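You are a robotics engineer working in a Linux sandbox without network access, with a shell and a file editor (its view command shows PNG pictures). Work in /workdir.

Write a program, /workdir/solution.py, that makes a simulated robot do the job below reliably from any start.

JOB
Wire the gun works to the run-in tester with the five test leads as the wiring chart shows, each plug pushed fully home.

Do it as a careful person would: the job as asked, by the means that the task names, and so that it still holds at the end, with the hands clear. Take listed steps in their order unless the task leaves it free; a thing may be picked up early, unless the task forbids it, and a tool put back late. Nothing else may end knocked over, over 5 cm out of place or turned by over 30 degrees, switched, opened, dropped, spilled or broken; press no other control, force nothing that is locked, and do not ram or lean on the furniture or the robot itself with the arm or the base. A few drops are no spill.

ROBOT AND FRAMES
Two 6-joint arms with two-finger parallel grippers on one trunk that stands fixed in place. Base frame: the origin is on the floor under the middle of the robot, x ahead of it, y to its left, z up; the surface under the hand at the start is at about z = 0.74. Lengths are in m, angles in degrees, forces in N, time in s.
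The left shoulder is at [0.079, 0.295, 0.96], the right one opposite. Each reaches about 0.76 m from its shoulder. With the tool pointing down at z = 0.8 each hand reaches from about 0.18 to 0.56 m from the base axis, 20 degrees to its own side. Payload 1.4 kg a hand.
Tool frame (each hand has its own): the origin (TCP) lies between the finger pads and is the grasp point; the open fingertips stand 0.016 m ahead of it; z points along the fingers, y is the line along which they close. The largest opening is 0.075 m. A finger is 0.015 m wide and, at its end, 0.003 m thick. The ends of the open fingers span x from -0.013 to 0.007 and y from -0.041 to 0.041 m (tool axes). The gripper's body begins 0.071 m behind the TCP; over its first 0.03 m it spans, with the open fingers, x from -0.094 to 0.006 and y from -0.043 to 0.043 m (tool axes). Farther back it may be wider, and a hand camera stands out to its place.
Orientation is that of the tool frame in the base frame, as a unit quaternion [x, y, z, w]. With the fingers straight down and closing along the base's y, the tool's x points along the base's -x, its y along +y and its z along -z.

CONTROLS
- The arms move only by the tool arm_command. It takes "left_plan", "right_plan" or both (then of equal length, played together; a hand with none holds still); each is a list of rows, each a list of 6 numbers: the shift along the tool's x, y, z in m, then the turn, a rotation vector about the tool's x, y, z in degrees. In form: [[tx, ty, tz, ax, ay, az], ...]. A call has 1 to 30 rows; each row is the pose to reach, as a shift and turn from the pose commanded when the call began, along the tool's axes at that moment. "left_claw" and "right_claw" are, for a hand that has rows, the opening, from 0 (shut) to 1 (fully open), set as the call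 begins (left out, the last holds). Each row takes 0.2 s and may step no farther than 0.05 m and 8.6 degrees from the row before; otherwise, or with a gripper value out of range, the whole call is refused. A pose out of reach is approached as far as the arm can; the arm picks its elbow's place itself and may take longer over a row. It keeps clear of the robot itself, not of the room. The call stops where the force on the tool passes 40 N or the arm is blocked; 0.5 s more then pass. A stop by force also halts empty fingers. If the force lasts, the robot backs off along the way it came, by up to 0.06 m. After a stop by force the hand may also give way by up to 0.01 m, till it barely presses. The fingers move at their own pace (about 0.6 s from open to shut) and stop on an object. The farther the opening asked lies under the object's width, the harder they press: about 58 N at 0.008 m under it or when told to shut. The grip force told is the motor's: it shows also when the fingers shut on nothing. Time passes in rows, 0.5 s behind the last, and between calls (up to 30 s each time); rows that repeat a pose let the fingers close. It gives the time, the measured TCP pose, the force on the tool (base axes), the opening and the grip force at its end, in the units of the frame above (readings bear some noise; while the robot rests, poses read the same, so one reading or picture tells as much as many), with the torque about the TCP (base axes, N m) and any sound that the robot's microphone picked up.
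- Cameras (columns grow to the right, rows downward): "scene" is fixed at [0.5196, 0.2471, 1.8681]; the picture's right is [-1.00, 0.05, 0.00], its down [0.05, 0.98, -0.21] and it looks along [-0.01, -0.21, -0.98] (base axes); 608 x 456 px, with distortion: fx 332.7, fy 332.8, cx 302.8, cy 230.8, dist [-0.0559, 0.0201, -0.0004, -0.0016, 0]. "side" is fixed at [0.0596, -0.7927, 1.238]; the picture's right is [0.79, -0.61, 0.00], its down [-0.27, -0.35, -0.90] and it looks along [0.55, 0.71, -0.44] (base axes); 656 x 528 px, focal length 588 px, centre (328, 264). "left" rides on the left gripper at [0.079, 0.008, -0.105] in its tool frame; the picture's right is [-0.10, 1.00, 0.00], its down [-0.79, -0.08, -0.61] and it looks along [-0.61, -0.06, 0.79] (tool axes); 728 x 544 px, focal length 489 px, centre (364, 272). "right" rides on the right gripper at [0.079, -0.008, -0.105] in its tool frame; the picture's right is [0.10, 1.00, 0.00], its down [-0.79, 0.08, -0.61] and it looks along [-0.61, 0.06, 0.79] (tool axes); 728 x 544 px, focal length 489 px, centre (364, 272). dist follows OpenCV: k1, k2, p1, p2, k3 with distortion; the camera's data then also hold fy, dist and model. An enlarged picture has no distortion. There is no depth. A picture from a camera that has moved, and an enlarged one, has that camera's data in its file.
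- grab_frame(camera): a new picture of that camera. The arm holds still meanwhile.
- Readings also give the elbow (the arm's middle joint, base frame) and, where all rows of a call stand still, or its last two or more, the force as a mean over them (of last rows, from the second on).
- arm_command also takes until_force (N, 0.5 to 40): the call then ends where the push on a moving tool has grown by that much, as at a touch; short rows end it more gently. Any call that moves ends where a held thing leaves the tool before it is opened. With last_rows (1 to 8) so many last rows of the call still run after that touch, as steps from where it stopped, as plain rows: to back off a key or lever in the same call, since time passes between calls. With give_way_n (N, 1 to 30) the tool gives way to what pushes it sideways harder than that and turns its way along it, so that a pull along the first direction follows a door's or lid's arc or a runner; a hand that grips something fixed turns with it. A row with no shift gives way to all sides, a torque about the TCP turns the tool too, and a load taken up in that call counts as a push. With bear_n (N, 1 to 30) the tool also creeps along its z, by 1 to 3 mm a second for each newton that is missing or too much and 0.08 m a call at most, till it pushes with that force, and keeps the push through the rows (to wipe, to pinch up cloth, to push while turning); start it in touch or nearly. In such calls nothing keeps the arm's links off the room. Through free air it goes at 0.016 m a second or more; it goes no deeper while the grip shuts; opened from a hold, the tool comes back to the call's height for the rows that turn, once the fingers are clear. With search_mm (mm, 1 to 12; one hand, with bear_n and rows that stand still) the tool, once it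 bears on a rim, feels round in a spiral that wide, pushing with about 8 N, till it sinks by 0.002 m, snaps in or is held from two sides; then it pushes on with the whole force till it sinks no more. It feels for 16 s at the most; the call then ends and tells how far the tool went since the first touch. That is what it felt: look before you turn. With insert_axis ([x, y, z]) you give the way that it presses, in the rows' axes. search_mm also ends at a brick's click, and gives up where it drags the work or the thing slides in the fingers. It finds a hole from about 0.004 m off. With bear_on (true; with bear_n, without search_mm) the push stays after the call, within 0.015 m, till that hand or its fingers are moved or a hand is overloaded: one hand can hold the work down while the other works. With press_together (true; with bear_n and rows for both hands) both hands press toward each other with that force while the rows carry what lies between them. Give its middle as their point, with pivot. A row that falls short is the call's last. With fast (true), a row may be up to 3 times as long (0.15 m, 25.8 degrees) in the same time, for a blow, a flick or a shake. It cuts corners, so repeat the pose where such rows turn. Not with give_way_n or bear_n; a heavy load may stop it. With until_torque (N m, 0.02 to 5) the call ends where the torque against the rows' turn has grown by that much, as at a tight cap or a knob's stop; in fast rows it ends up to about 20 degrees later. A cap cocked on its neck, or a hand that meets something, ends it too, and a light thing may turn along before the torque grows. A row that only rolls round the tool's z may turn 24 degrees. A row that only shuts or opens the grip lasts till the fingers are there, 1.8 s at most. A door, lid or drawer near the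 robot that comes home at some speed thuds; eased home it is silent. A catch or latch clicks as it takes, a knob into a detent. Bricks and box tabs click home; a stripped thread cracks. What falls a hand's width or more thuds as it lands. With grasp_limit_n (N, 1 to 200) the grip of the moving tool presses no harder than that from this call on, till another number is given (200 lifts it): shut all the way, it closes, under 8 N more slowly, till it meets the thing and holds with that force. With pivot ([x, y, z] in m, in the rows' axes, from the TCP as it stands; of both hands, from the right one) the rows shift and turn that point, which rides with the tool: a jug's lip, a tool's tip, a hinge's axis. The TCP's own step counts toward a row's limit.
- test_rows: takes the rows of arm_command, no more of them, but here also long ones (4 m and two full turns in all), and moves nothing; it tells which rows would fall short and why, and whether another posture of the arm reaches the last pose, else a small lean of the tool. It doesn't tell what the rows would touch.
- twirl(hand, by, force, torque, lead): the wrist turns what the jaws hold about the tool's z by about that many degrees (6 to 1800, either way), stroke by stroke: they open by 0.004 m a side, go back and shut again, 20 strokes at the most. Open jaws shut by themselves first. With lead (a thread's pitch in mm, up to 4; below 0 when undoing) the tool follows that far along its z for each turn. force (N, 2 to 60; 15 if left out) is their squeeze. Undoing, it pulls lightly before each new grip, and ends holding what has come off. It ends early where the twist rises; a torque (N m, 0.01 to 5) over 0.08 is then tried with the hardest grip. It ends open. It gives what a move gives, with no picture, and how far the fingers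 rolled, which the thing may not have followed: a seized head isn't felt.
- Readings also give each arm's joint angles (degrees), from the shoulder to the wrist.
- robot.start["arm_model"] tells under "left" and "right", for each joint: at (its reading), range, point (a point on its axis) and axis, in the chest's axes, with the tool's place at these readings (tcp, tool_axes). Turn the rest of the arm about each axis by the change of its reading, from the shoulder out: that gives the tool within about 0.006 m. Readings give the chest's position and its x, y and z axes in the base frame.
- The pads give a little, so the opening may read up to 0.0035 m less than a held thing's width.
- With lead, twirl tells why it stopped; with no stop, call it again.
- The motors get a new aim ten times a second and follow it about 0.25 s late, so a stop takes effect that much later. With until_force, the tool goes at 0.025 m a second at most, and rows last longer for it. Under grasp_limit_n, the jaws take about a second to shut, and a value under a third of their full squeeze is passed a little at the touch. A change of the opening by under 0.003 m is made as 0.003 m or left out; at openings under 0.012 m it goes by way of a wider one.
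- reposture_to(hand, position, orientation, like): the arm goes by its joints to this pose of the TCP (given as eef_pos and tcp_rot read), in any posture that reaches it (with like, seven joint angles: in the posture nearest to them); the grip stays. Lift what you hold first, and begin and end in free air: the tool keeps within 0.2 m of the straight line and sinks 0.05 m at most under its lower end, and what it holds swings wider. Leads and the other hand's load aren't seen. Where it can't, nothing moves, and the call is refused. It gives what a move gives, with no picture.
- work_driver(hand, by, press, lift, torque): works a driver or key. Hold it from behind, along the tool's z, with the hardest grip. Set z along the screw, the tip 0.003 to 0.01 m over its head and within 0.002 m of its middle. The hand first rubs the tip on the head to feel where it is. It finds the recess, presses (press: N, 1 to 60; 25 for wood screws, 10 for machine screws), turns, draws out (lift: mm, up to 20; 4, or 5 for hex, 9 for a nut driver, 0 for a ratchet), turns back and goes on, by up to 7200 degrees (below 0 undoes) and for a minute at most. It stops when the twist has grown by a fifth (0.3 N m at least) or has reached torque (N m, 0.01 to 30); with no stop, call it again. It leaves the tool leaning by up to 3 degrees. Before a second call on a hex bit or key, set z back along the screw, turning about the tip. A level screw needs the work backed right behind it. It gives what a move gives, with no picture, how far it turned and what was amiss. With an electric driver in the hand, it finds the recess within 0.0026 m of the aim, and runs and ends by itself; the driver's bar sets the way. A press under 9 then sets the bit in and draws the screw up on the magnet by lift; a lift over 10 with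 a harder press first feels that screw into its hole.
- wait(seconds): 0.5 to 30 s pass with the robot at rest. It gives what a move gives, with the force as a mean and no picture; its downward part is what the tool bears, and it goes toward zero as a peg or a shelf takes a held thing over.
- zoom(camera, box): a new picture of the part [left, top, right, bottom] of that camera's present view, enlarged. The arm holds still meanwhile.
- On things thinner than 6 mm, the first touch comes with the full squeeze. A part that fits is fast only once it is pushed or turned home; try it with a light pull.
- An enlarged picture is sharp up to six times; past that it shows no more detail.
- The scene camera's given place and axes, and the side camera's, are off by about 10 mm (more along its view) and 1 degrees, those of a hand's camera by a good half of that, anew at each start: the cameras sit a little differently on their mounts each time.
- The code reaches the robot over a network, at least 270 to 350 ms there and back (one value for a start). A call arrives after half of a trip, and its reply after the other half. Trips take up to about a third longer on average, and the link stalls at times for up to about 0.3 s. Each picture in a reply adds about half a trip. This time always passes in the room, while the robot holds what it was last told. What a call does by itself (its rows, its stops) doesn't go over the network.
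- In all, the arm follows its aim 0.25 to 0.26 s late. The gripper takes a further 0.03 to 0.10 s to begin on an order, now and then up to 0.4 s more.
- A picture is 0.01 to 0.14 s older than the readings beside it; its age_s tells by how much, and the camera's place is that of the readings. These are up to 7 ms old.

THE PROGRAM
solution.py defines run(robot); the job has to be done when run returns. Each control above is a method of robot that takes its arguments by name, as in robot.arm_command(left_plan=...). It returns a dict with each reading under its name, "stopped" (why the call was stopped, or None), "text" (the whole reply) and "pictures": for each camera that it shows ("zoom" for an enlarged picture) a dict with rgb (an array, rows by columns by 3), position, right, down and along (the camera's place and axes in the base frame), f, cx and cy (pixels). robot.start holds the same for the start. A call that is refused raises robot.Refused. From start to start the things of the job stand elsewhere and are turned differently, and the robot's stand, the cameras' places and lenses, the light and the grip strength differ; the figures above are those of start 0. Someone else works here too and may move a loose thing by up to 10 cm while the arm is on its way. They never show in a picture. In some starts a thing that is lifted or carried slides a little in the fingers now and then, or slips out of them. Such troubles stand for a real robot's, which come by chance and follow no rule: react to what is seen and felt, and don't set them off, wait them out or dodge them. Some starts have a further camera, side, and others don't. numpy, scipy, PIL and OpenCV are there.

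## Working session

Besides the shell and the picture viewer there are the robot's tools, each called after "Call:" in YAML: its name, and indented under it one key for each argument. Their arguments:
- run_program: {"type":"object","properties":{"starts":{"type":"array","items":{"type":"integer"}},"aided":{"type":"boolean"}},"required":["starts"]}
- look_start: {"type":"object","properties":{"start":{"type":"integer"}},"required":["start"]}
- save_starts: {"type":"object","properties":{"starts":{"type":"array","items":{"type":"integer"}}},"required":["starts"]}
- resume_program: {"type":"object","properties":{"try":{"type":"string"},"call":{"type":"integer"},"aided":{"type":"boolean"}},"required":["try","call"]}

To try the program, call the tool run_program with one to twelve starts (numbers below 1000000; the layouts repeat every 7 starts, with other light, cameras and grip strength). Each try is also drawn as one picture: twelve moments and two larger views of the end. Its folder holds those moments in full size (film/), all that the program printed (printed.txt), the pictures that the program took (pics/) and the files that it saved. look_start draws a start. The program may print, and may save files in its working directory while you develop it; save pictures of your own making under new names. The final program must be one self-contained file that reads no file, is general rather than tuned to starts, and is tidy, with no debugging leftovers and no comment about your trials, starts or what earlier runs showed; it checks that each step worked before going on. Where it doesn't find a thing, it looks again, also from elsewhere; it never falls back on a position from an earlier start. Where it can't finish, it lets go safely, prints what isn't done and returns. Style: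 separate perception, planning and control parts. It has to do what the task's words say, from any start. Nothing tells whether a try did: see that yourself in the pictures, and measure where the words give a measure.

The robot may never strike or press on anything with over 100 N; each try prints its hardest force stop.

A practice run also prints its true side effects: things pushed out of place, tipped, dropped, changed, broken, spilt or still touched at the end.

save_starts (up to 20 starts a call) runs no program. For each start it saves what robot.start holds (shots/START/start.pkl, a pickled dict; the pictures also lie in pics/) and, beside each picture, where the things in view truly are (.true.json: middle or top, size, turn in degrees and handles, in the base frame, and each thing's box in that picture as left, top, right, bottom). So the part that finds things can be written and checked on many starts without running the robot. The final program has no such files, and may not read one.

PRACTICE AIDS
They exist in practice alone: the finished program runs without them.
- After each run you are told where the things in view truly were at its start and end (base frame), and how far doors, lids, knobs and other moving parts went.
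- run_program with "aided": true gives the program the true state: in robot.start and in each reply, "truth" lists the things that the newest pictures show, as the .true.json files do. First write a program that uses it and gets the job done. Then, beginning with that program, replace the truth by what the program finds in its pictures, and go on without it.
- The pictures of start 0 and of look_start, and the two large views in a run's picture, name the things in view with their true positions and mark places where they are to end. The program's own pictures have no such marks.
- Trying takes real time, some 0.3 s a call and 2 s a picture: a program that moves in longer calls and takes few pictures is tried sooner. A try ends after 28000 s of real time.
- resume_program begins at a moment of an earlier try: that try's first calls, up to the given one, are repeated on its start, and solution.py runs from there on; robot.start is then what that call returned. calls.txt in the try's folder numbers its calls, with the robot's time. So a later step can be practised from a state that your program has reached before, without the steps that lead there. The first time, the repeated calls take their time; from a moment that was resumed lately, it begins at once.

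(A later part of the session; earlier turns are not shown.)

```bash
cd /workdir && ls && wc -l src/*.py dev.py && cat build.sh && cat solution.py
```

```text
__pycache__
ba0.py
ba1.py
ba2.py
ba3.py
build.sh
core.py
dev.py
ex.py
hold.py
ins.py
lg.sh
lib.py
pan.py
pics
runs
sheet.py
shots
solution.py
src
st.sh
start0
sub.py
t1.py
t2.py
t3.py
t4.py
t5.py
t6.py
t_cal.py
t_pan.py
t_plug.py
t_tip.py
tmp
  196 src/a_geometry.py
  249 src/b_panels.py
  160 src/c_plugs.py
   88 src/d_calib.py
  149 src/e_bench.py
  198 src/g_plan.py
  173 src/h_arm.py
   83 src/i_survey.py
  248 src/j_skills.py
  125 src/k_job.py
   97 dev.py
 1766 total
#!/bin/bash
cd /workdir; cat src/*.py > core.py
import sys; sys.path.insert(0,'/workdir')
from dev import *
def run(robot): main(robot,None,1100)
```

```bash
cd /workdir && cat src/a_geometry.py src/h_arm.py
```

```text
"""Wires the gun works to the run-in tester with the five test leads."""

from contextlib import contextmanager
from functools import cached_property
from itertools import chain, product

import cv2
import numpy as np
from scipy import ndimage
from scipy.optimize import least_squares
from scipy.spatial.transform import Rotation

# =============================================================================
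# Geometry
# =============================================================================

X, Y, Z = np.eye(3)
TOOL_DOWN = np.diag([-1.0, 1.0, -1.0])


def pose(position=(0, 0, 0), rotation=np.eye(3)):
    result = np.eye(4)
    result[:3, :3] = rotation
    result[:3, 3] = position
    return result


def inverse(frame):
    return pose(-frame[:3, :3].T @ frame[:3, 3], frame[:3, :3].T)


def apply(frame, points):
    return np.asarray(points, float) @ frame[:3, :3].T + frame[:3, 3]


def shifted(frame, offset):
    """The frame moved by an offset given in base axes."""
    return pose(frame[:3, 3] + offset, frame[:3, :3])


def turn(vector):
    return cv2.Rodrigues(np.asarray(vector, float))[0]


def turn_vector(rotation):
    return Rotation.from_matrix(rotation).as_rotvec()


def small_pose(values):
    """A pose from a shift and a rotation vector."""
    return pose(values[:3], turn(values[3:6]))


def pose_error(frame, reference):
    """Shift and rotation vector, in base axes, from the reference to the frame."""
    return np.r_[frame[:3, 3] - reference[:3, 3],
                 turn_vector(frame[:3, :3] @ reference[:3, :3].T)]


def yawed(degrees):
    return turn(np.radians(degrees) * Z)


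def yaw_of(direction):
    return np.degrees(np.arctan2(direction[1], direction[0]))


def level(frame):
    """The frame with only its turn about the vertical left."""
    return pose(frame[:3, 3], yawed(yaw_of(frame[:, 0])))


def wrap(degrees):
    return (degrees + 180.0) % 360.0 - 180.0


def unit(vector):
    return vector / np.linalg.norm(vector, axis=-1, keepdims=True)


def box_corners(low, high):
    """A box's corners, indexed by their side along x, y and z."""
    return np.stack(np.meshgrid(*zip(low, high), indexing="ij"), -1)


def lattice(corners, counts):
    """Points spread evenly through the solid that eight corners span."""
    shares = [np.linspace([1.0, 0.0], [0.0, 1.0], count) for count in counts]
    return np.einsum("ai,bj,ck,ijkx->abcx", *shares, corners).reshape(-1, 3)


def box_distance(points, frame, low, high):
    """How far points lie outside a box; negative inside it."""
    local = apply(inverse(frame), points)
    beyond = np.maximum(np.subtract(low, local), local - high)
    return np.linalg.norm(np.maximum(beyond, 0), axis=-1) + np.minimum(beyond.max(-1), 0)


def tool_rotation(heading, tilt=0.0, lean=0.0):
    """The camera faces the heading, the fingers tilt toward it and lean about it."""
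    return Rotation.from_euler("ZXY", [heading, lean, -tilt], degrees=True).as_matrix() @ TOOL_DOWN


def tool_angles(rotation):
    heading, lean, pitch = Rotation.from_matrix(rotation @ TOOL_DOWN).as_euler("ZXY", degrees=True)
    return np.array([heading, -pitch, lean])


def line(start, end, speed):
    """Poses for rows along a straight line that eases in and out."""
    angles = tool_angles(start[:3, :3])
    swing = tool_angles(end[:3, :3]) - angles
    shift = end[:3, 3] - start[:3, 3]
    rows = max(np.linalg.norm(shift) / (0.2 * speed), np.abs(swing).sum() / 8.0)
    pace = np.ones(int(np.ceil(rows)) + 1)
    pace[[0, -1]] = 0.5
    return [pose(start[:3, 3] + share * shift, tool_rotation(*(angles + share * swing)))
            for share in np.cumsum(pace) / pace.sum()]


# A finger's sections: z, front x and thickness.
FINGER_SECTIONS = ((0.015, -0.007, 0.003), (-0.009, -0.030, 0.008), (-0.031, -0.050, 0.016),
                   (-0.041, -0.062, 0.021), (-0.055, -0.094, 0.027), (-0.08, -0.094, 0.033))
HAND_BOXES = (((-0.094, -0.047, -0.101), (0.012, 0.047, -0.062)),           # body, wrist, camera
              ((-0.075, -0.035, -0.180), (0.012, 0.035, -0.101)),
              ((0.010, -0.026, -0.130), (0.100, 0.026, -0.095)))


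def gripper_parts(gap):
    """The hand's convex parts as points in the tool's frame, its camera last."""
    parts = []
    for side in (-1, 1):
        for sections in zip(FINGER_SECTIONS, FINGER_SECTIONS[1:]):
            corners = [[[(x, side * (gap / 2 + y), z) for y in (0, thickness)] for x in (front, 0.006)]
                       for z, front, thickness in sections]
            parts.append(lattice(np.array(corners), (4, 6, 2)))
    return parts + [lattice(box_corners(*box), (6, 6, 4)) for box in HAND_BOXES]


class Kinematics:
    """One arm's joints, from the robot's own arm model."""

    def __init__(self, model, chest):
        self.used = [i for i, axis in enumerate(model["axis"]) if np.linalg.norm(axis) > 0.5]
        self.home = np.array(model["at"])[self.used]
        self.limits = np.array(model["range"])[self.used]
        self.axes = unit(np.array(model["axis"])[self.used]) @ chest[:3, :3].T
        self.points = apply(chest, np.array(model["point"])[self.used])
        tool_axes = Rotation.from_matrix(np.array(model["tool_axes"]).T).as_matrix()
        self.tool = chest @ pose(model["tcp"], tool_axes)

    def chain(self, joints):
        """The tool's pose with every joint's axis and a point on it."""
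        frame, axes, points = np.eye(4), [], []
        for axis, point, angle in zip(self.axes, self.points, np.radians(joints - self.home)):
            axes.append(frame[:3, :3] @ axis)
            points.append(apply(frame, point))
            rotation = turn(axis * angle)
            frame = frame @ pose(point - rotation @ point, rotation)
        return frame @ self.tool, np.array(axes), np.array(points)

    def jacobian(self, joints, point=(0, 0, 0)):
        """Shift and turn, per radian of each joint, of a point given in the tool's frame."""
        tool, axes, points = self.chain(joints)
        return np.c_[np.cross(axes, apply(tool, point) - points), axes].T

    def bearing(self, points):
        """The direction, in degrees, in which points lie from the shoulder."""
        return yaw_of((np.asarray(points)[..., :2] - self.points[0, :2]).T)

    def solve(self, target, seed=None):
        """Joint angles for a pose, whatever their limits, or None out of reach."""
        joints = np.array([self.bearing(target[:3, 3]), 30, 90, 50, 90, 0] if seed is None else seed)
        weights = np.array([1, 1, 1, 0.2, 0.2, 0.2])
        for _ in range(30):
            tool, axes, points = self.chain(joints)
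            error = pose_error(target, tool) * weights
            if np.linalg.norm(error) < 1e-4:
                joints[5] = wrap(joints[5])
                return joints
            jacobian = np.c_[np.cross(axes, tool[:3, 3] - points), axes].T * weights[:, None]
            change = np.linalg.solve(jacobian.T @ jacobian + 1e-5 * np.eye(6), jacobian.T @ error)
            joints = joints + np.degrees(change * min(1.0, 0.5 / np.abs(change).max()))
            joints[2] = max(joints[2], 20.0)
        return None

    def room(self, joints):
        """Degrees left to the nearest joint limit or to a stretched elbow."""
        if joints is None:
            return -90.0
        to_limits = np.minimum(joints - self.limits[:, 0], self.limits[:, 1] - joints)
        return min(to_limits.min(), joints[2] - 35.0)

    def reaches(self, target, margin=4.0):
        return self.room(self.solve(target)) > margin


# =============================================================================
# Control: one arm
# =============================================================================

TRAVEL_HEIGHT = 0.86


class Setback(Exception):
    """A step that went wrong; a new look and a new plan may mend it."""


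class Arm:
    """One arm: its readings, corrected by its model, and straight moves to true poses."""

    def __init__(self, robot, hand):
        start = robot.start
        chest = pose(start["chest position"],
                     Rotation.from_matrix(np.array(start["chest axes"]).T).as_matrix())
        self.robot, self.hand = robot, hand
        self.side = 1 if hand == "left" else -1
        self.kinematics = Kinematics(start["arm_model"][hand], chest)
        self.joints, self.swing, self.effort = self.kinematics.home, 0.0, np.zeros(6)
        self.note(start)
        self.commanded = self.read
        camera = reported_camera(start["pictures"][hand])
        self.model = HandModel(self.kinematics, inverse(self.read) @ camera)
        self.frame = start["pictures"][hand]
        self.balance = np.ones(3)
        self.sounds = ""

    def note(self, reply):
        def reading(name):
            return np.array(reply[f"{self.hand}_{name}"], float)

        joints = reading("joint angles")[self.kinematics.used]
        self.swing = float(np.clip(self.swing + (joints[0] - self.joints[0]) / 0.25, -1, 1))
        self.joints = joints
        self.read = pose(reading("eef_pos"), Rotation.from_quat(reading("tcp_rot")).as_matrix())
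        self.gap = float(reading("finger_gap"))
        self.force = reading("wrist_force")

    @property
    def pose(self):
        """Where the tool truly is."""
        return self.model.correction(self.joints, self.swing, self.effort) @ self.read

    def play(self, commands, opening=None, **options):
        """Commands these poses one after another; False where the robot stopped on the way."""
        if opening is not None:
            options[f"{self.hand}_claw"] = float(np.clip(opening / FULL_OPENING, 0, 1))
        for first in range(0, len(commands), 20):
            part = commands[first:first + 20]
            steps = [inverse(self.commanded) @ command for command in part]
            rows = [np.r_[step[:3, 3], np.degrees(turn_vector(step[:3, :3]))].tolist() for step in steps]
            reply = self.robot.arm_command(**{f"{self.hand}_plan": rows}, **options)
            self.note(reply)
            self.sounds += "".join(line for line in reply["text"].splitlines() if line.startswith("heard"))
            self.commanded = part[-1]
            if reply["stopped"]:
                self.commanded, self.effort = self.read, np.zeros(6)
                return False
        return True

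    def path(self, targets, speed):
        """Commands that go through true poses in straight lines; None where one is out of reach."""
        commands, joints = [self.commanded], self.joints
        least_room = min(0.0, self.kinematics.room(joints) - 3.0)
        for target in targets:
            end = self.kinematics.solve(target)
            if end is None:
                return None
            for command in line(commands[-1], inverse(self.model.correction(end)) @ target, speed):
                joints = self.kinematics.solve(command, joints)
                if self.kinematics.room(joints) < least_room:
                    return None
                commands.append(command)
        return commands[1:] + commands[-1:]

    def move(self, *targets, speed=0.22, opening=None):
        commands = self.path(targets, speed)
        if commands is None:
            raise Setback(f"the {self.hand} hand cannot reach its goal")
        if not self.play(commands, opening):
            raise Setback(f"the {self.hand} hand was stopped on its way")

    def travel(self, target, height=TRAVEL_HEIGHT, opening=None):
        """Goes up, over and down to a pose, by way of an easy posture if need be."""
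        over = [shifted(frame, max(height - frame[2, 3], 0.0) * Z) for frame in (self.pose, target)]
        middle = (over[0][:3, 3] + over[1][:3, 3]) / 2
        easy = pose(middle, tool_rotation(self.kinematics.bearing(middle), 10))
        start = over[:1] if self.pose[2, 3] < height - 0.005 else []
        end = over[1:] + [target] if target[2, 3] < height - 0.005 else [target]
        self.move(*(start + end if self.path(start + end, 0.22) else start + [easy] + end), opening=opening)

    def steer(self, target, share=1.0):
        """Turns the joints by just what lies between the tool and a true pose nearby."""
        tool = self.kinematics.chain(self.joints)[0]
        joints = self.kinematics.solve(tool @ inverse(self.pose) @ target, self.joints)
        if joints is None or not self.shift_aim(share * (joints - self.joints)):
            raise Setback(f"the {self.hand} hand is held back")

    def push(self, point, force, **options):
        """Adds to the force with which a point of the tool pushes.

        The joints are springs, so each is aimed ahead by just what the force will bend it.
        """
        effort = self.kinematics.jacobian(self.joints, point)[:3].T @ force
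        self.effort = self.effort + effort
        return self.shift_aim(np.degrees(effort / JOINT_STIFFNESS), **options)

    def shift_aim(self, step, pace=3.0, rest=1, **options):
        """Changes the joints' aim by a step, at a pace in degrees a row."""
        def tool(joints):
            return self.kinematics.chain(joints)[0]

        aim = self.kinematics.solve(tool(self.joints) @ inverse(self.read) @ self.commanded, self.joints)
        if aim is None:
            raise Setback(f"the {self.hand} arm is at the end of its reach")
        base = self.commanded @ inverse(tool(aim))
        rows = int(np.abs(step).max() / pace) + 2
        commands = [base @ tool(aim + step * share) for share in np.arange(1, rows + 1) / rows]
        return self.play(commands + commands[-1:] * rest, **options)

    def relax(self):
        """Takes back the push."""
        effort, self.effort = self.effort, np.zeros(6)
        if effort.any():
            self.shift_aim(-np.degrees(effort / JOINT_STIFFNESS))

    def ease_off(self):
        """Takes back the way by which the robot has crept ahead of the commands while it bore on."""
        wanted = self.commanded
        self.commanded = pose(self.read[:3, 3], wanted[:3, :3])
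        if np.linalg.norm(wanted[:3, 3] - self.read[:3, 3]) > 0.003:
            self.play(line(self.commanded, wanted, 0.1))

    def settle(self, target, tolerance=0.001, rounds=3):
        """Works off what friction and sag leave between the tool and a target."""
        for number in range(rounds):
            if np.linalg.norm(target[:3, 3] - self.pose[:3, 3]) < tolerance:
                break
            self.steer(target, 0.8 if number else 1.0)

    def set_fingers(self, opening):
        return self.play([self.commanded] * 2, opening)

    def shoot(self, point=None, width=180):
        """A picture, or an enlarged one of so many pixels round a point."""
        if point is None:
            return Shot(self, self.robot.grab_frame(camera=self.hand)["pictures"][self.hand])
        whole = np.array(self.frame["rgb"].shape[1::-1])
        size = whole * width / whole[0]
        middle = View(self.frame, self.pose @ self.model.mount, 1.0).project(point)
        corner = np.clip(middle - size / 2, 0, whole - size)
        reply = self.robot.zoom(camera=self.hand, box=[int(edge) for edge in (*corner, *(corner + size))])
        return Shot(self, reply["pictures"]["zoom"])

    def view(self, shot):
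        return View(shot.picture, self.model.camera(shot), self.balance)

    def look(self, point=None, width=180):
        """A view in which the hand itself is hidden."""
        view = self.view(self.shoot(point, width))
        for part in gripper_parts(self.gap)[:-1]:
            view.hide(part, self.pose)
        view.hidden = cv2.dilate(view.hidden, np.ones((3, 3)), iterations=round(view.focal / 400))
        return view

    def viewpoint(self, point, rotation, distance, row=140.0):
        """The tool pose that has a point at this distance and row, midway across the picture."""
        sight = self.model.mount[:3, :3] @ unit(np.array([0.0, row - self.frame["cy"], self.frame["f"]]))
        return pose(point - rotation @ (self.model.mount[:3, 3] + distance * sight), rotation)
```

```bash
cd /workdir && cat src/j_skills.py src/k_job.py
```

```text
# =============================================================================
# Control: handling a plug
# =============================================================================

PLUG_GAPS = (0.0105, 0.0145)        # the fingers' opening with nothing but a plug between them
FIRST_PUSH = 7.0
PIN_TIP = pose(PIN_LENGTH * X)
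AIM_OFFSETS = ((0, 0), (0, 0.0015), (0, -0.0015), (0.0015, 0), (-0.0015, 0), (0, 0.003), (0, -0.003))


def note(*words):
    pass


def sight_plug(arm, bench, colour, plug):
    """The lying plug's pose from a new look, which shows whether it is still there."""
    middle = apply(plug, PLUG_MIDDLE)
    places = bench.places(PLUG_RADIUS)
    row, column = np.rint((middle[:2] - PLACES[0, 0]) / CELL).astype(int)
    nearby = places[max(row - 35, 0):row + 36, max(column - 35, 0):column + 36]
    for _, seen in distinct_plugs(find_plugs(bench.screen(arm.look()), colour, nearby), 0.5):
        if np.linalg.norm(apply(seen, PLUG_MIDDLE) - middle) < 0.025:
            return seen
    raise Setback(f"the {colour} plug is no longer where it was")


def zoom_on_plug(arm, colour, plug, doubt, reaches=(0.003, 0.0018, 0.001)):
    """A plug's pose, close to a guess, from an enlarged picture."""
    camera = View(arm.frame, arm.pose @ arm.model.mount, 1.0)
    extent = np.ptp(camera.project(PLUG_BODY, plug), axis=0).max()
    view = arm.look(apply(plug, PLUG_MIDDLE), max(1.35 * extent + 70, 170))
    seen, agreeing = fit_plug([view], colour, plug, doubt, reaches)
    note("zoom", round(agreeing, 2), pose_error(inverse(plug) @ seen, np.eye(4)))
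    if agreeing < 0.3:
        raise Setback(f"the {colour} plug cannot be made out")
    return seen


class Handling:
    """One hand's work on one plug. `hold` is the plug's pose in the tool's frame while it is held."""

    def __init__(self, arm, bench, colour):
        self.arm, self.bench, self.colour = arm, bench, colour
        self.hold = self.origin = None

    @property
    def plug(self):
        return self.arm.pose @ self.hold

    def tool(self, plug):
        """The tool's pose that has the held plug at this pose."""
        return plug @ inverse(self.hold)

    def check_hold(self):
        if not PLUG_GAPS[0] < self.arm.gap < PLUG_GAPS[1]:
            self.hold = None
            raise Setback(f"the {self.colour} plug is not properly between the fingers")

    def take(self, plug, grip):
        """Comes down on a lying plug, looking again on the way, and shuts the fingers on it."""
        arm = self.arm
        arm.travel(shifted(level(plug) @ grip.tool, HOVER * Z), opening=0.05)
        plug = sight_plug(arm, self.bench, self.colour, plug)
        if not can_take(self.bench, arm, plug, grip, 0.002):
            raise Setback(f"the {self.colour} plug has moved out of reach")
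        above = shifted(level(plug) @ grip.tool, 0.025 * Z)
        arm.move(above, opening=GRASP_OPENING)
        plug = zoom_on_plug(arm, self.colour, plug, (0.004, 0.004, 0.003, 0.02, 0.03, 0.05))
        arm.steer(shifted(level(plug) @ grip.tool, 0.007 * Z))
        arm.settle(level(plug) @ grip.tool, 0.0022)
        if grip is PLUGGING_GRIP:
            plug = zoom_on_plug(arm, self.colour, plug, (0.002, 0.002, 0.001, 0.02, 0.02, 0.03))
            arm.settle(level(plug) @ grip.tool, 0.0028)
        self.origin = plug
        self.grasp(plug, grip)

    def pinch(self, stretch, grip):
        """Comes down on a stretch of the lead and shuts the fingers on it, their tips on the bench."""
        arm = self.arm
        arm.travel(shifted(stretch @ grip.tool, HOVER * Z), opening=0.05)
        self.bench.forget()
        self.bench.absorb(arm.look())
        points = PLACES[self.bench.lead(self.colour)]
        seen = lead_stretch(points, apply(stretch, PLUG_MIDDLE)[:2], self.bench.height) if len(points) else None
        if seen is None:
            raise Setback(f"the {self.colour} lead is no longer where it was")
        stretch = shifted(stretch, apply(seen, PLUG_MIDDLE) - apply(stretch, PLUG_MIDDLE))
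        arm.move(shifted(stretch @ grip.tool, 0.02 * Z), opening=0.022)
        arm.steer(shifted(stretch @ grip.tool, 0.005 * Z))
        arm.steer(shifted(stretch @ grip.tool, -0.003 * Z))
        arm.set_fingers(0.0)
        self.hold, self.origin = inverse(grip.tool), stretch

    def grasp(self, plug, grip):
        """Shuts the fingers, which centre the plug and square it to their pads."""
        self.arm.set_fingers(0.0)
        off = pose_error(inverse(self.arm.pose @ inverse(grip.tool)) @ plug, np.eye(4))
        note("grasp", off)
        self.hold = inverse(grip.tool) @ small_pose(off * [1, 0, 1, 0, 1, 0])
        self.check_hold()

    def drag(self, poses):
        """Lifts the plug a little and draws it through these poses."""
        self.arm.move(shifted(self.arm.pose, DRAG_RISE * Z), *map(self.tool, poses), speed=0.12)

    def put_down(self):
        """Lays the plug on the bench below and leaves it there."""
        lying = level(self.plug)
        lying[2, 3] = self.origin[2, 3]
        self.arm.move(self.tool(shifted(lying, 0.015 * Z)))
        self.arm.steer(self.tool(lying))
        self.arm.settle(self.tool(lying), 0.003, 1)
        self.let_go(HOVER * Z)
        return lying

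    def let_go(self, way):
        self.hold = None
        self.arm.set_fingers(GRASP_OPENING)
        self.arm.move(shifted(self.arm.pose, way))

    def plug_in(self, kind):
        """Carries the plug round to its socket, guides the pin in and pushes it home."""
        arm = self.arm
        home, _ = plugging_pose(arm, self.bench.socket(self.colour, kind))
        self.measure_hold()
        arm.travel(self.tool(shifted(home @ pose(-0.06 * X), 0.012 * Z)))
        self.check_hold()
        arm.move(self.tool(shifted(home @ pose(-0.036 * X), 0.006 * Z)))
        for offset in AIM_OFFSETS:
            self.approach(home, 0.015)
            self.check_hold()
            home = self.measure_home(kind, home)
            self.measure_hold()
            if self.enter(shifted(home, [0, *offset])):
                self.press_home(home)
                return
        raise Setback(f"the {self.colour} plug would not go into the {kind}")

    def measure_hold(self):
        seen = zoom_on_plug(self.arm, self.colour, self.plug, (0.001, 0.0005, 0.001, 0.01, 0.02, 0.01))
        self.hold = inverse(self.arm.pose) @ seen

    def measure_home(self, kind, home):
        """The plug's place in its socket as the hand's camera sees it now."""
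        socket = self.bench.socket(self.colour, kind)
        known = self.bench.panels[kind]
        expected = pose(home[:3, 3], socket[:3, :3]) @ inverse(socket) @ known
        panel, agreeing = fit_panel(self.arm.look(), kind, expected, 0.004, 0.02)
        note("panel", agreeing, pose_error(panel, known))
        if agreeing < 60:
            raise Setback(f"the {kind} cannot be made out")
        return pose(apply(panel @ inverse(known), socket[:3, 3]), home[:3, :3])

    def tip_error(self, home):
        """Where the pin's tip is from the socket's mouth, and how it is turned."""
        return pose_error(self.plug @ PIN_TIP, home)

    def approach(self, home, distance):
        """Steps to this distance from the socket; gives how far aside the tip then is.

        The tip keeps to the camera's line of sight, along which a wrong distance does no harm.
        """
        axis, sight = home[:3, 0], home[:3, 3] - (self.arm.pose @ self.arm.model.mount)[:3, 3]
        sight /= sight @ axis
        self.arm.steer(self.tool(shifted(home, -distance * (sight if distance > 0 else axis)) @ inverse(PIN_TIP)))
        error = self.tip_error(home)[:3]
        note("tip", self.tip_error(home))
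        return np.linalg.norm(error - (error @ axis) * sight)

    def enter(self, home):
        """Puts the pin into its socket and tries it with a light push; True where it went in.

        The joints stick in very short steps, so a poor approach is begun again, not corrected.
        """
        arm, axis = self.arm, home[:3, 0]
        for runs_left in (3, 2, 1, 0):
            self.approach(home, 0.009)
            if self.approach(home, 0.003) < 0.0013 or not runs_left:
                break
            self.approach(home, 0.022)
            self.approach(home, 0.015)
        self.approach(home, -0.003)
        arm.push(apply(self.hold, PIN_LENGTH * X), FIRST_PUSH * axis)
        note("entered", self.tip_error(home))
        if self.tip_error(home)[:3] @ axis > 0.004:
            return True
        arm.relax()
        arm.steer(shifted(arm.pose, -0.022 * axis))
        return False

    def press_home(self, home, pushing=FIRST_PUSH):
        """Pushes harder and harder until the plug snaps in, then lets go of it."""
        arm, axis = self.arm, home[:3, 0]
        arm.sounds = ""
        for force in np.linspace(13.0, HARDEST_PUSH, 4):
            free = arm.push(apply(self.hold, PIN_LENGTH * X), (force - pushing) * axis, pace=1.0, rest=3,
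                            bear_n=float(force), insert_axis=(arm.commanded[:3, :3].T @ axis).tolist())
            pushing = force
            note("pressed", force, arm.sounds, self.tip_error(home))
            if "snap" in arm.sounds or not free:
                break
        arm.relax()
        arm.ease_off()
        self.hold = None
        arm.set_fingers(GRASP_OPENING)
        arm.ease_off()
        arm.move(shifted(arm.pose, 0.04 * Z - 0.025 * axis))

    def push_again(self, kind, gap):
        """Takes hold of a plug that stands out of its socket and pushes it home."""
        arm = self.arm
        home, _ = plugging_pose(arm, self.bench.socket(self.colour, kind))
        arm.travel(shifted(home @ pose(-(gap + 0.02) * X) @ PLUGGING_GRIP.tool, 0.035 * Z), opening=GRASP_OPENING)
        home = self.measure_home(kind, home)
        plug = home @ pose(-gap * X)
        arm.steer(shifted(plug @ PLUGGING_GRIP.tool, 0.012 * Z - 0.008 * X))
        arm.settle(plug @ PLUGGING_GRIP.tool, 0.002)
        self.grasp(plug, PLUGGING_GRIP)
        self.press_home(home, 0.0)

    def give_up(self):
        """Leaves a plug that is still held where it was taken from, and clears the bench."""
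        arm = self.arm
        arm.relax()
        if self.hold is not None and self.origin is not None:
            arm.move(arm.pose @ self.hold @ pose(-0.03 * X) @ inverse(self.hold))
            arm.travel(self.tool(shifted(level(self.origin), DRAG_RISE * Z)))
            self.put_down()
        else:
            self.let_go(0.03 * Z)


def measure_gap(arm, bench, colour, kind):
    """How far a plug stands out from its socket, seen from above; None where there is none."""
    socket = bench.socket(colour, kind)
    heading = np.clip(arm.kinematics.bearing(socket[:3, 3]), -30, 30)
    arm.travel(arm.viewpoint(apply(socket, PLUG_MIDDLE), tool_rotation(heading, 15), 0.22, 150), opening=FULL_OPENING)
    panel, agreeing = fit_panel(arm.look(), kind, bench.panels[kind], 0.004, 0.02)
    socket = panel @ inverse(bench.panels[kind]) @ socket
    view = arm.look(apply(socket, PLUG_MIDDLE), 200)
    evidence = plug_evidence(view, colour)
    plugs = [socket @ pose(-gap * X, turn(np.radians(roll) * X))
             for gap in np.arange(0, 0.012, 0.002) for roll in range(-45, 45, 15)]
    rough = max(plugs, key=lambda plug: plug_match(view, evidence, plug))
    plug, share = fit_plug([view], colour, rough, (0.003, 0.0004, 0.0004, 0.2, 0.02, 0.02))
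    note("gap", agreeing, round(share, 2), round(plug_match(view, evidence, plug), 2), pose_error(inverse(socket) @ plug, np.eye(4)))
    return -(inverse(socket) @ plug)[0, 3] if share > 0.3 else None

# =============================================================================
# Control: the job
# =============================================================================

MOST_STEPS = 8              # for one plug at a go
HOME_GAP = 0.002


class Job:
    def __init__(self, arms, bench):
        self.arms, self.bench = arms, bench
        self.active = None

    def use(self, arm):
        """Parks the other arm, so that this one has the bench to itself."""
        if self.active not in (None, arm):
            park(self.active)
        self.active = arm
        return arm

    def look_round(self):
        """Scans the halves of the bench that have not been seen since something moved."""
        for arm in sorted(self.arms.values(), key=lambda arm: arm is not self.active):
            if arm.hand not in self.bench.scanned:
                scan(self.use(arm), self.bench)
                yield

    def glance(self, plug):
        """Looks at a plug that the active hand has just laid down."""
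        arm, middle = self.active, apply(plug, PLUG_MIDDLE)
        rotation = tool_rotation(np.clip(arm.kinematics.bearing(middle), -30, 30), 0)
        for distance in (0.28, 0.24):
            target = arm.viewpoint(middle, rotation, distance, 170)
            if arm.kinematics.reaches(target):
                arm.travel(target, opening=FULL_OPENING)
                self.bench.absorb(arm.look())
                return

    @contextmanager
    def handling(self, arm, colour):
        """A piece of work on a lead, which leaves things tidy where it goes wrong."""
        handling = Handling(self.use(arm), self.bench, colour)
        try:
            yield handling
        except Setback as setback:
            print(f"Trying again, as {setback}.")
            self.bench.forget()
            handling.give_up()

    def plug_in(self, colour, arm, plug, kind):
        with self.handling(arm, colour) as handling:
            handling.take(plug, PLUGGING_GRIP)
            self.bench.forget()
            handling.plug_in(kind)
            self.bench.seated.add((colour, kind))
            self.make_sure(colour, kind, arm)

    def drag(self, colour, arm, plug, grip, poses):
        with self.handling(arm, colour) as handling:
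            handling.take(plug, grip)
            self.bench.forget()
            handling.drag(poses)
            handling.check_hold()
            self.glance(handling.put_down())

    def pull(self, colour, arm, stretch, grip, poses):
        with self.handling(arm, colour) as handling:
            handling.pinch(stretch, grip)
            self.bench.forget()
            handling.drag(poses)
            handling.put_down()

    def make_sure(self, colour, kind, arm):
        """Looks whether a plug is fully home, and pushes it again if it stands out."""
        for pushes_left in (2, 1, 0):
            self.bench.seated.discard((colour, kind))
            gap = measure_gap(self.use(arm), self.bench, colour, kind)
            if gap is None:
                return False
            self.bench.seated.add((colour, kind))
            if gap < HOME_GAP or not pushes_left:
                return gap < HOME_GAP
            with self.handling(arm, colour) as handling:
                handling.push_again(kind, gap)

    def advance(self, colour, kind):
        """Takes the next step toward a socket, looking round as far as it takes to find one."""
        bench, arms = self.bench, list(self.arms.values())
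        socket = bench.socket(colour, kind)
        takers = able_arms(arms, socket)
        for _ in chain([None], self.look_round()):
            plugs = [plug for _, plug in bench.loose_plugs(colour)]
            if plan := plan_plugging(bench, colour, plugs, takers):
                return self.plug_in(colour, *plan, kind)
            if bench.scanned and (plan := plan_drag(bench, colour, plugs, socket, arms, takers)):
                return self.drag(colour, *plan)
        if plan := plan_pull(bench, colour, plugs, arms):
            return self.pull(colour, *plan)
        raise Unfinished(f"no plug of the {colour} lead can be taken")

    def connect(self, colour):
        """Plugs in both ends of a lead."""
        while self.bench.open_ends(colour):
            kind = first_end(self.bench, colour)
            for _ in range(MOST_STEPS):
                self.advance(colour, kind)
                if (colour, kind) in self.bench.seated:
                    break
            else:
                raise Unfinished(f"the {colour} lead would not go into the {kind}")

    def wire(self):
        bench = self.bench
        waiting = [colour for colour in bench.wiring if bench.open_ends(colour)]
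        while waiting:
            begun = [colour for colour in waiting if bench.anchors(colour)]
            if not begun:
                list(self.look_round())
            colour = choose_lead(bench, begun or waiting)
            waiting.remove(colour)
            try:
                self.connect(colour)
            except Unfinished as reason:
                print(f"Left for later, as {reason}.")
```

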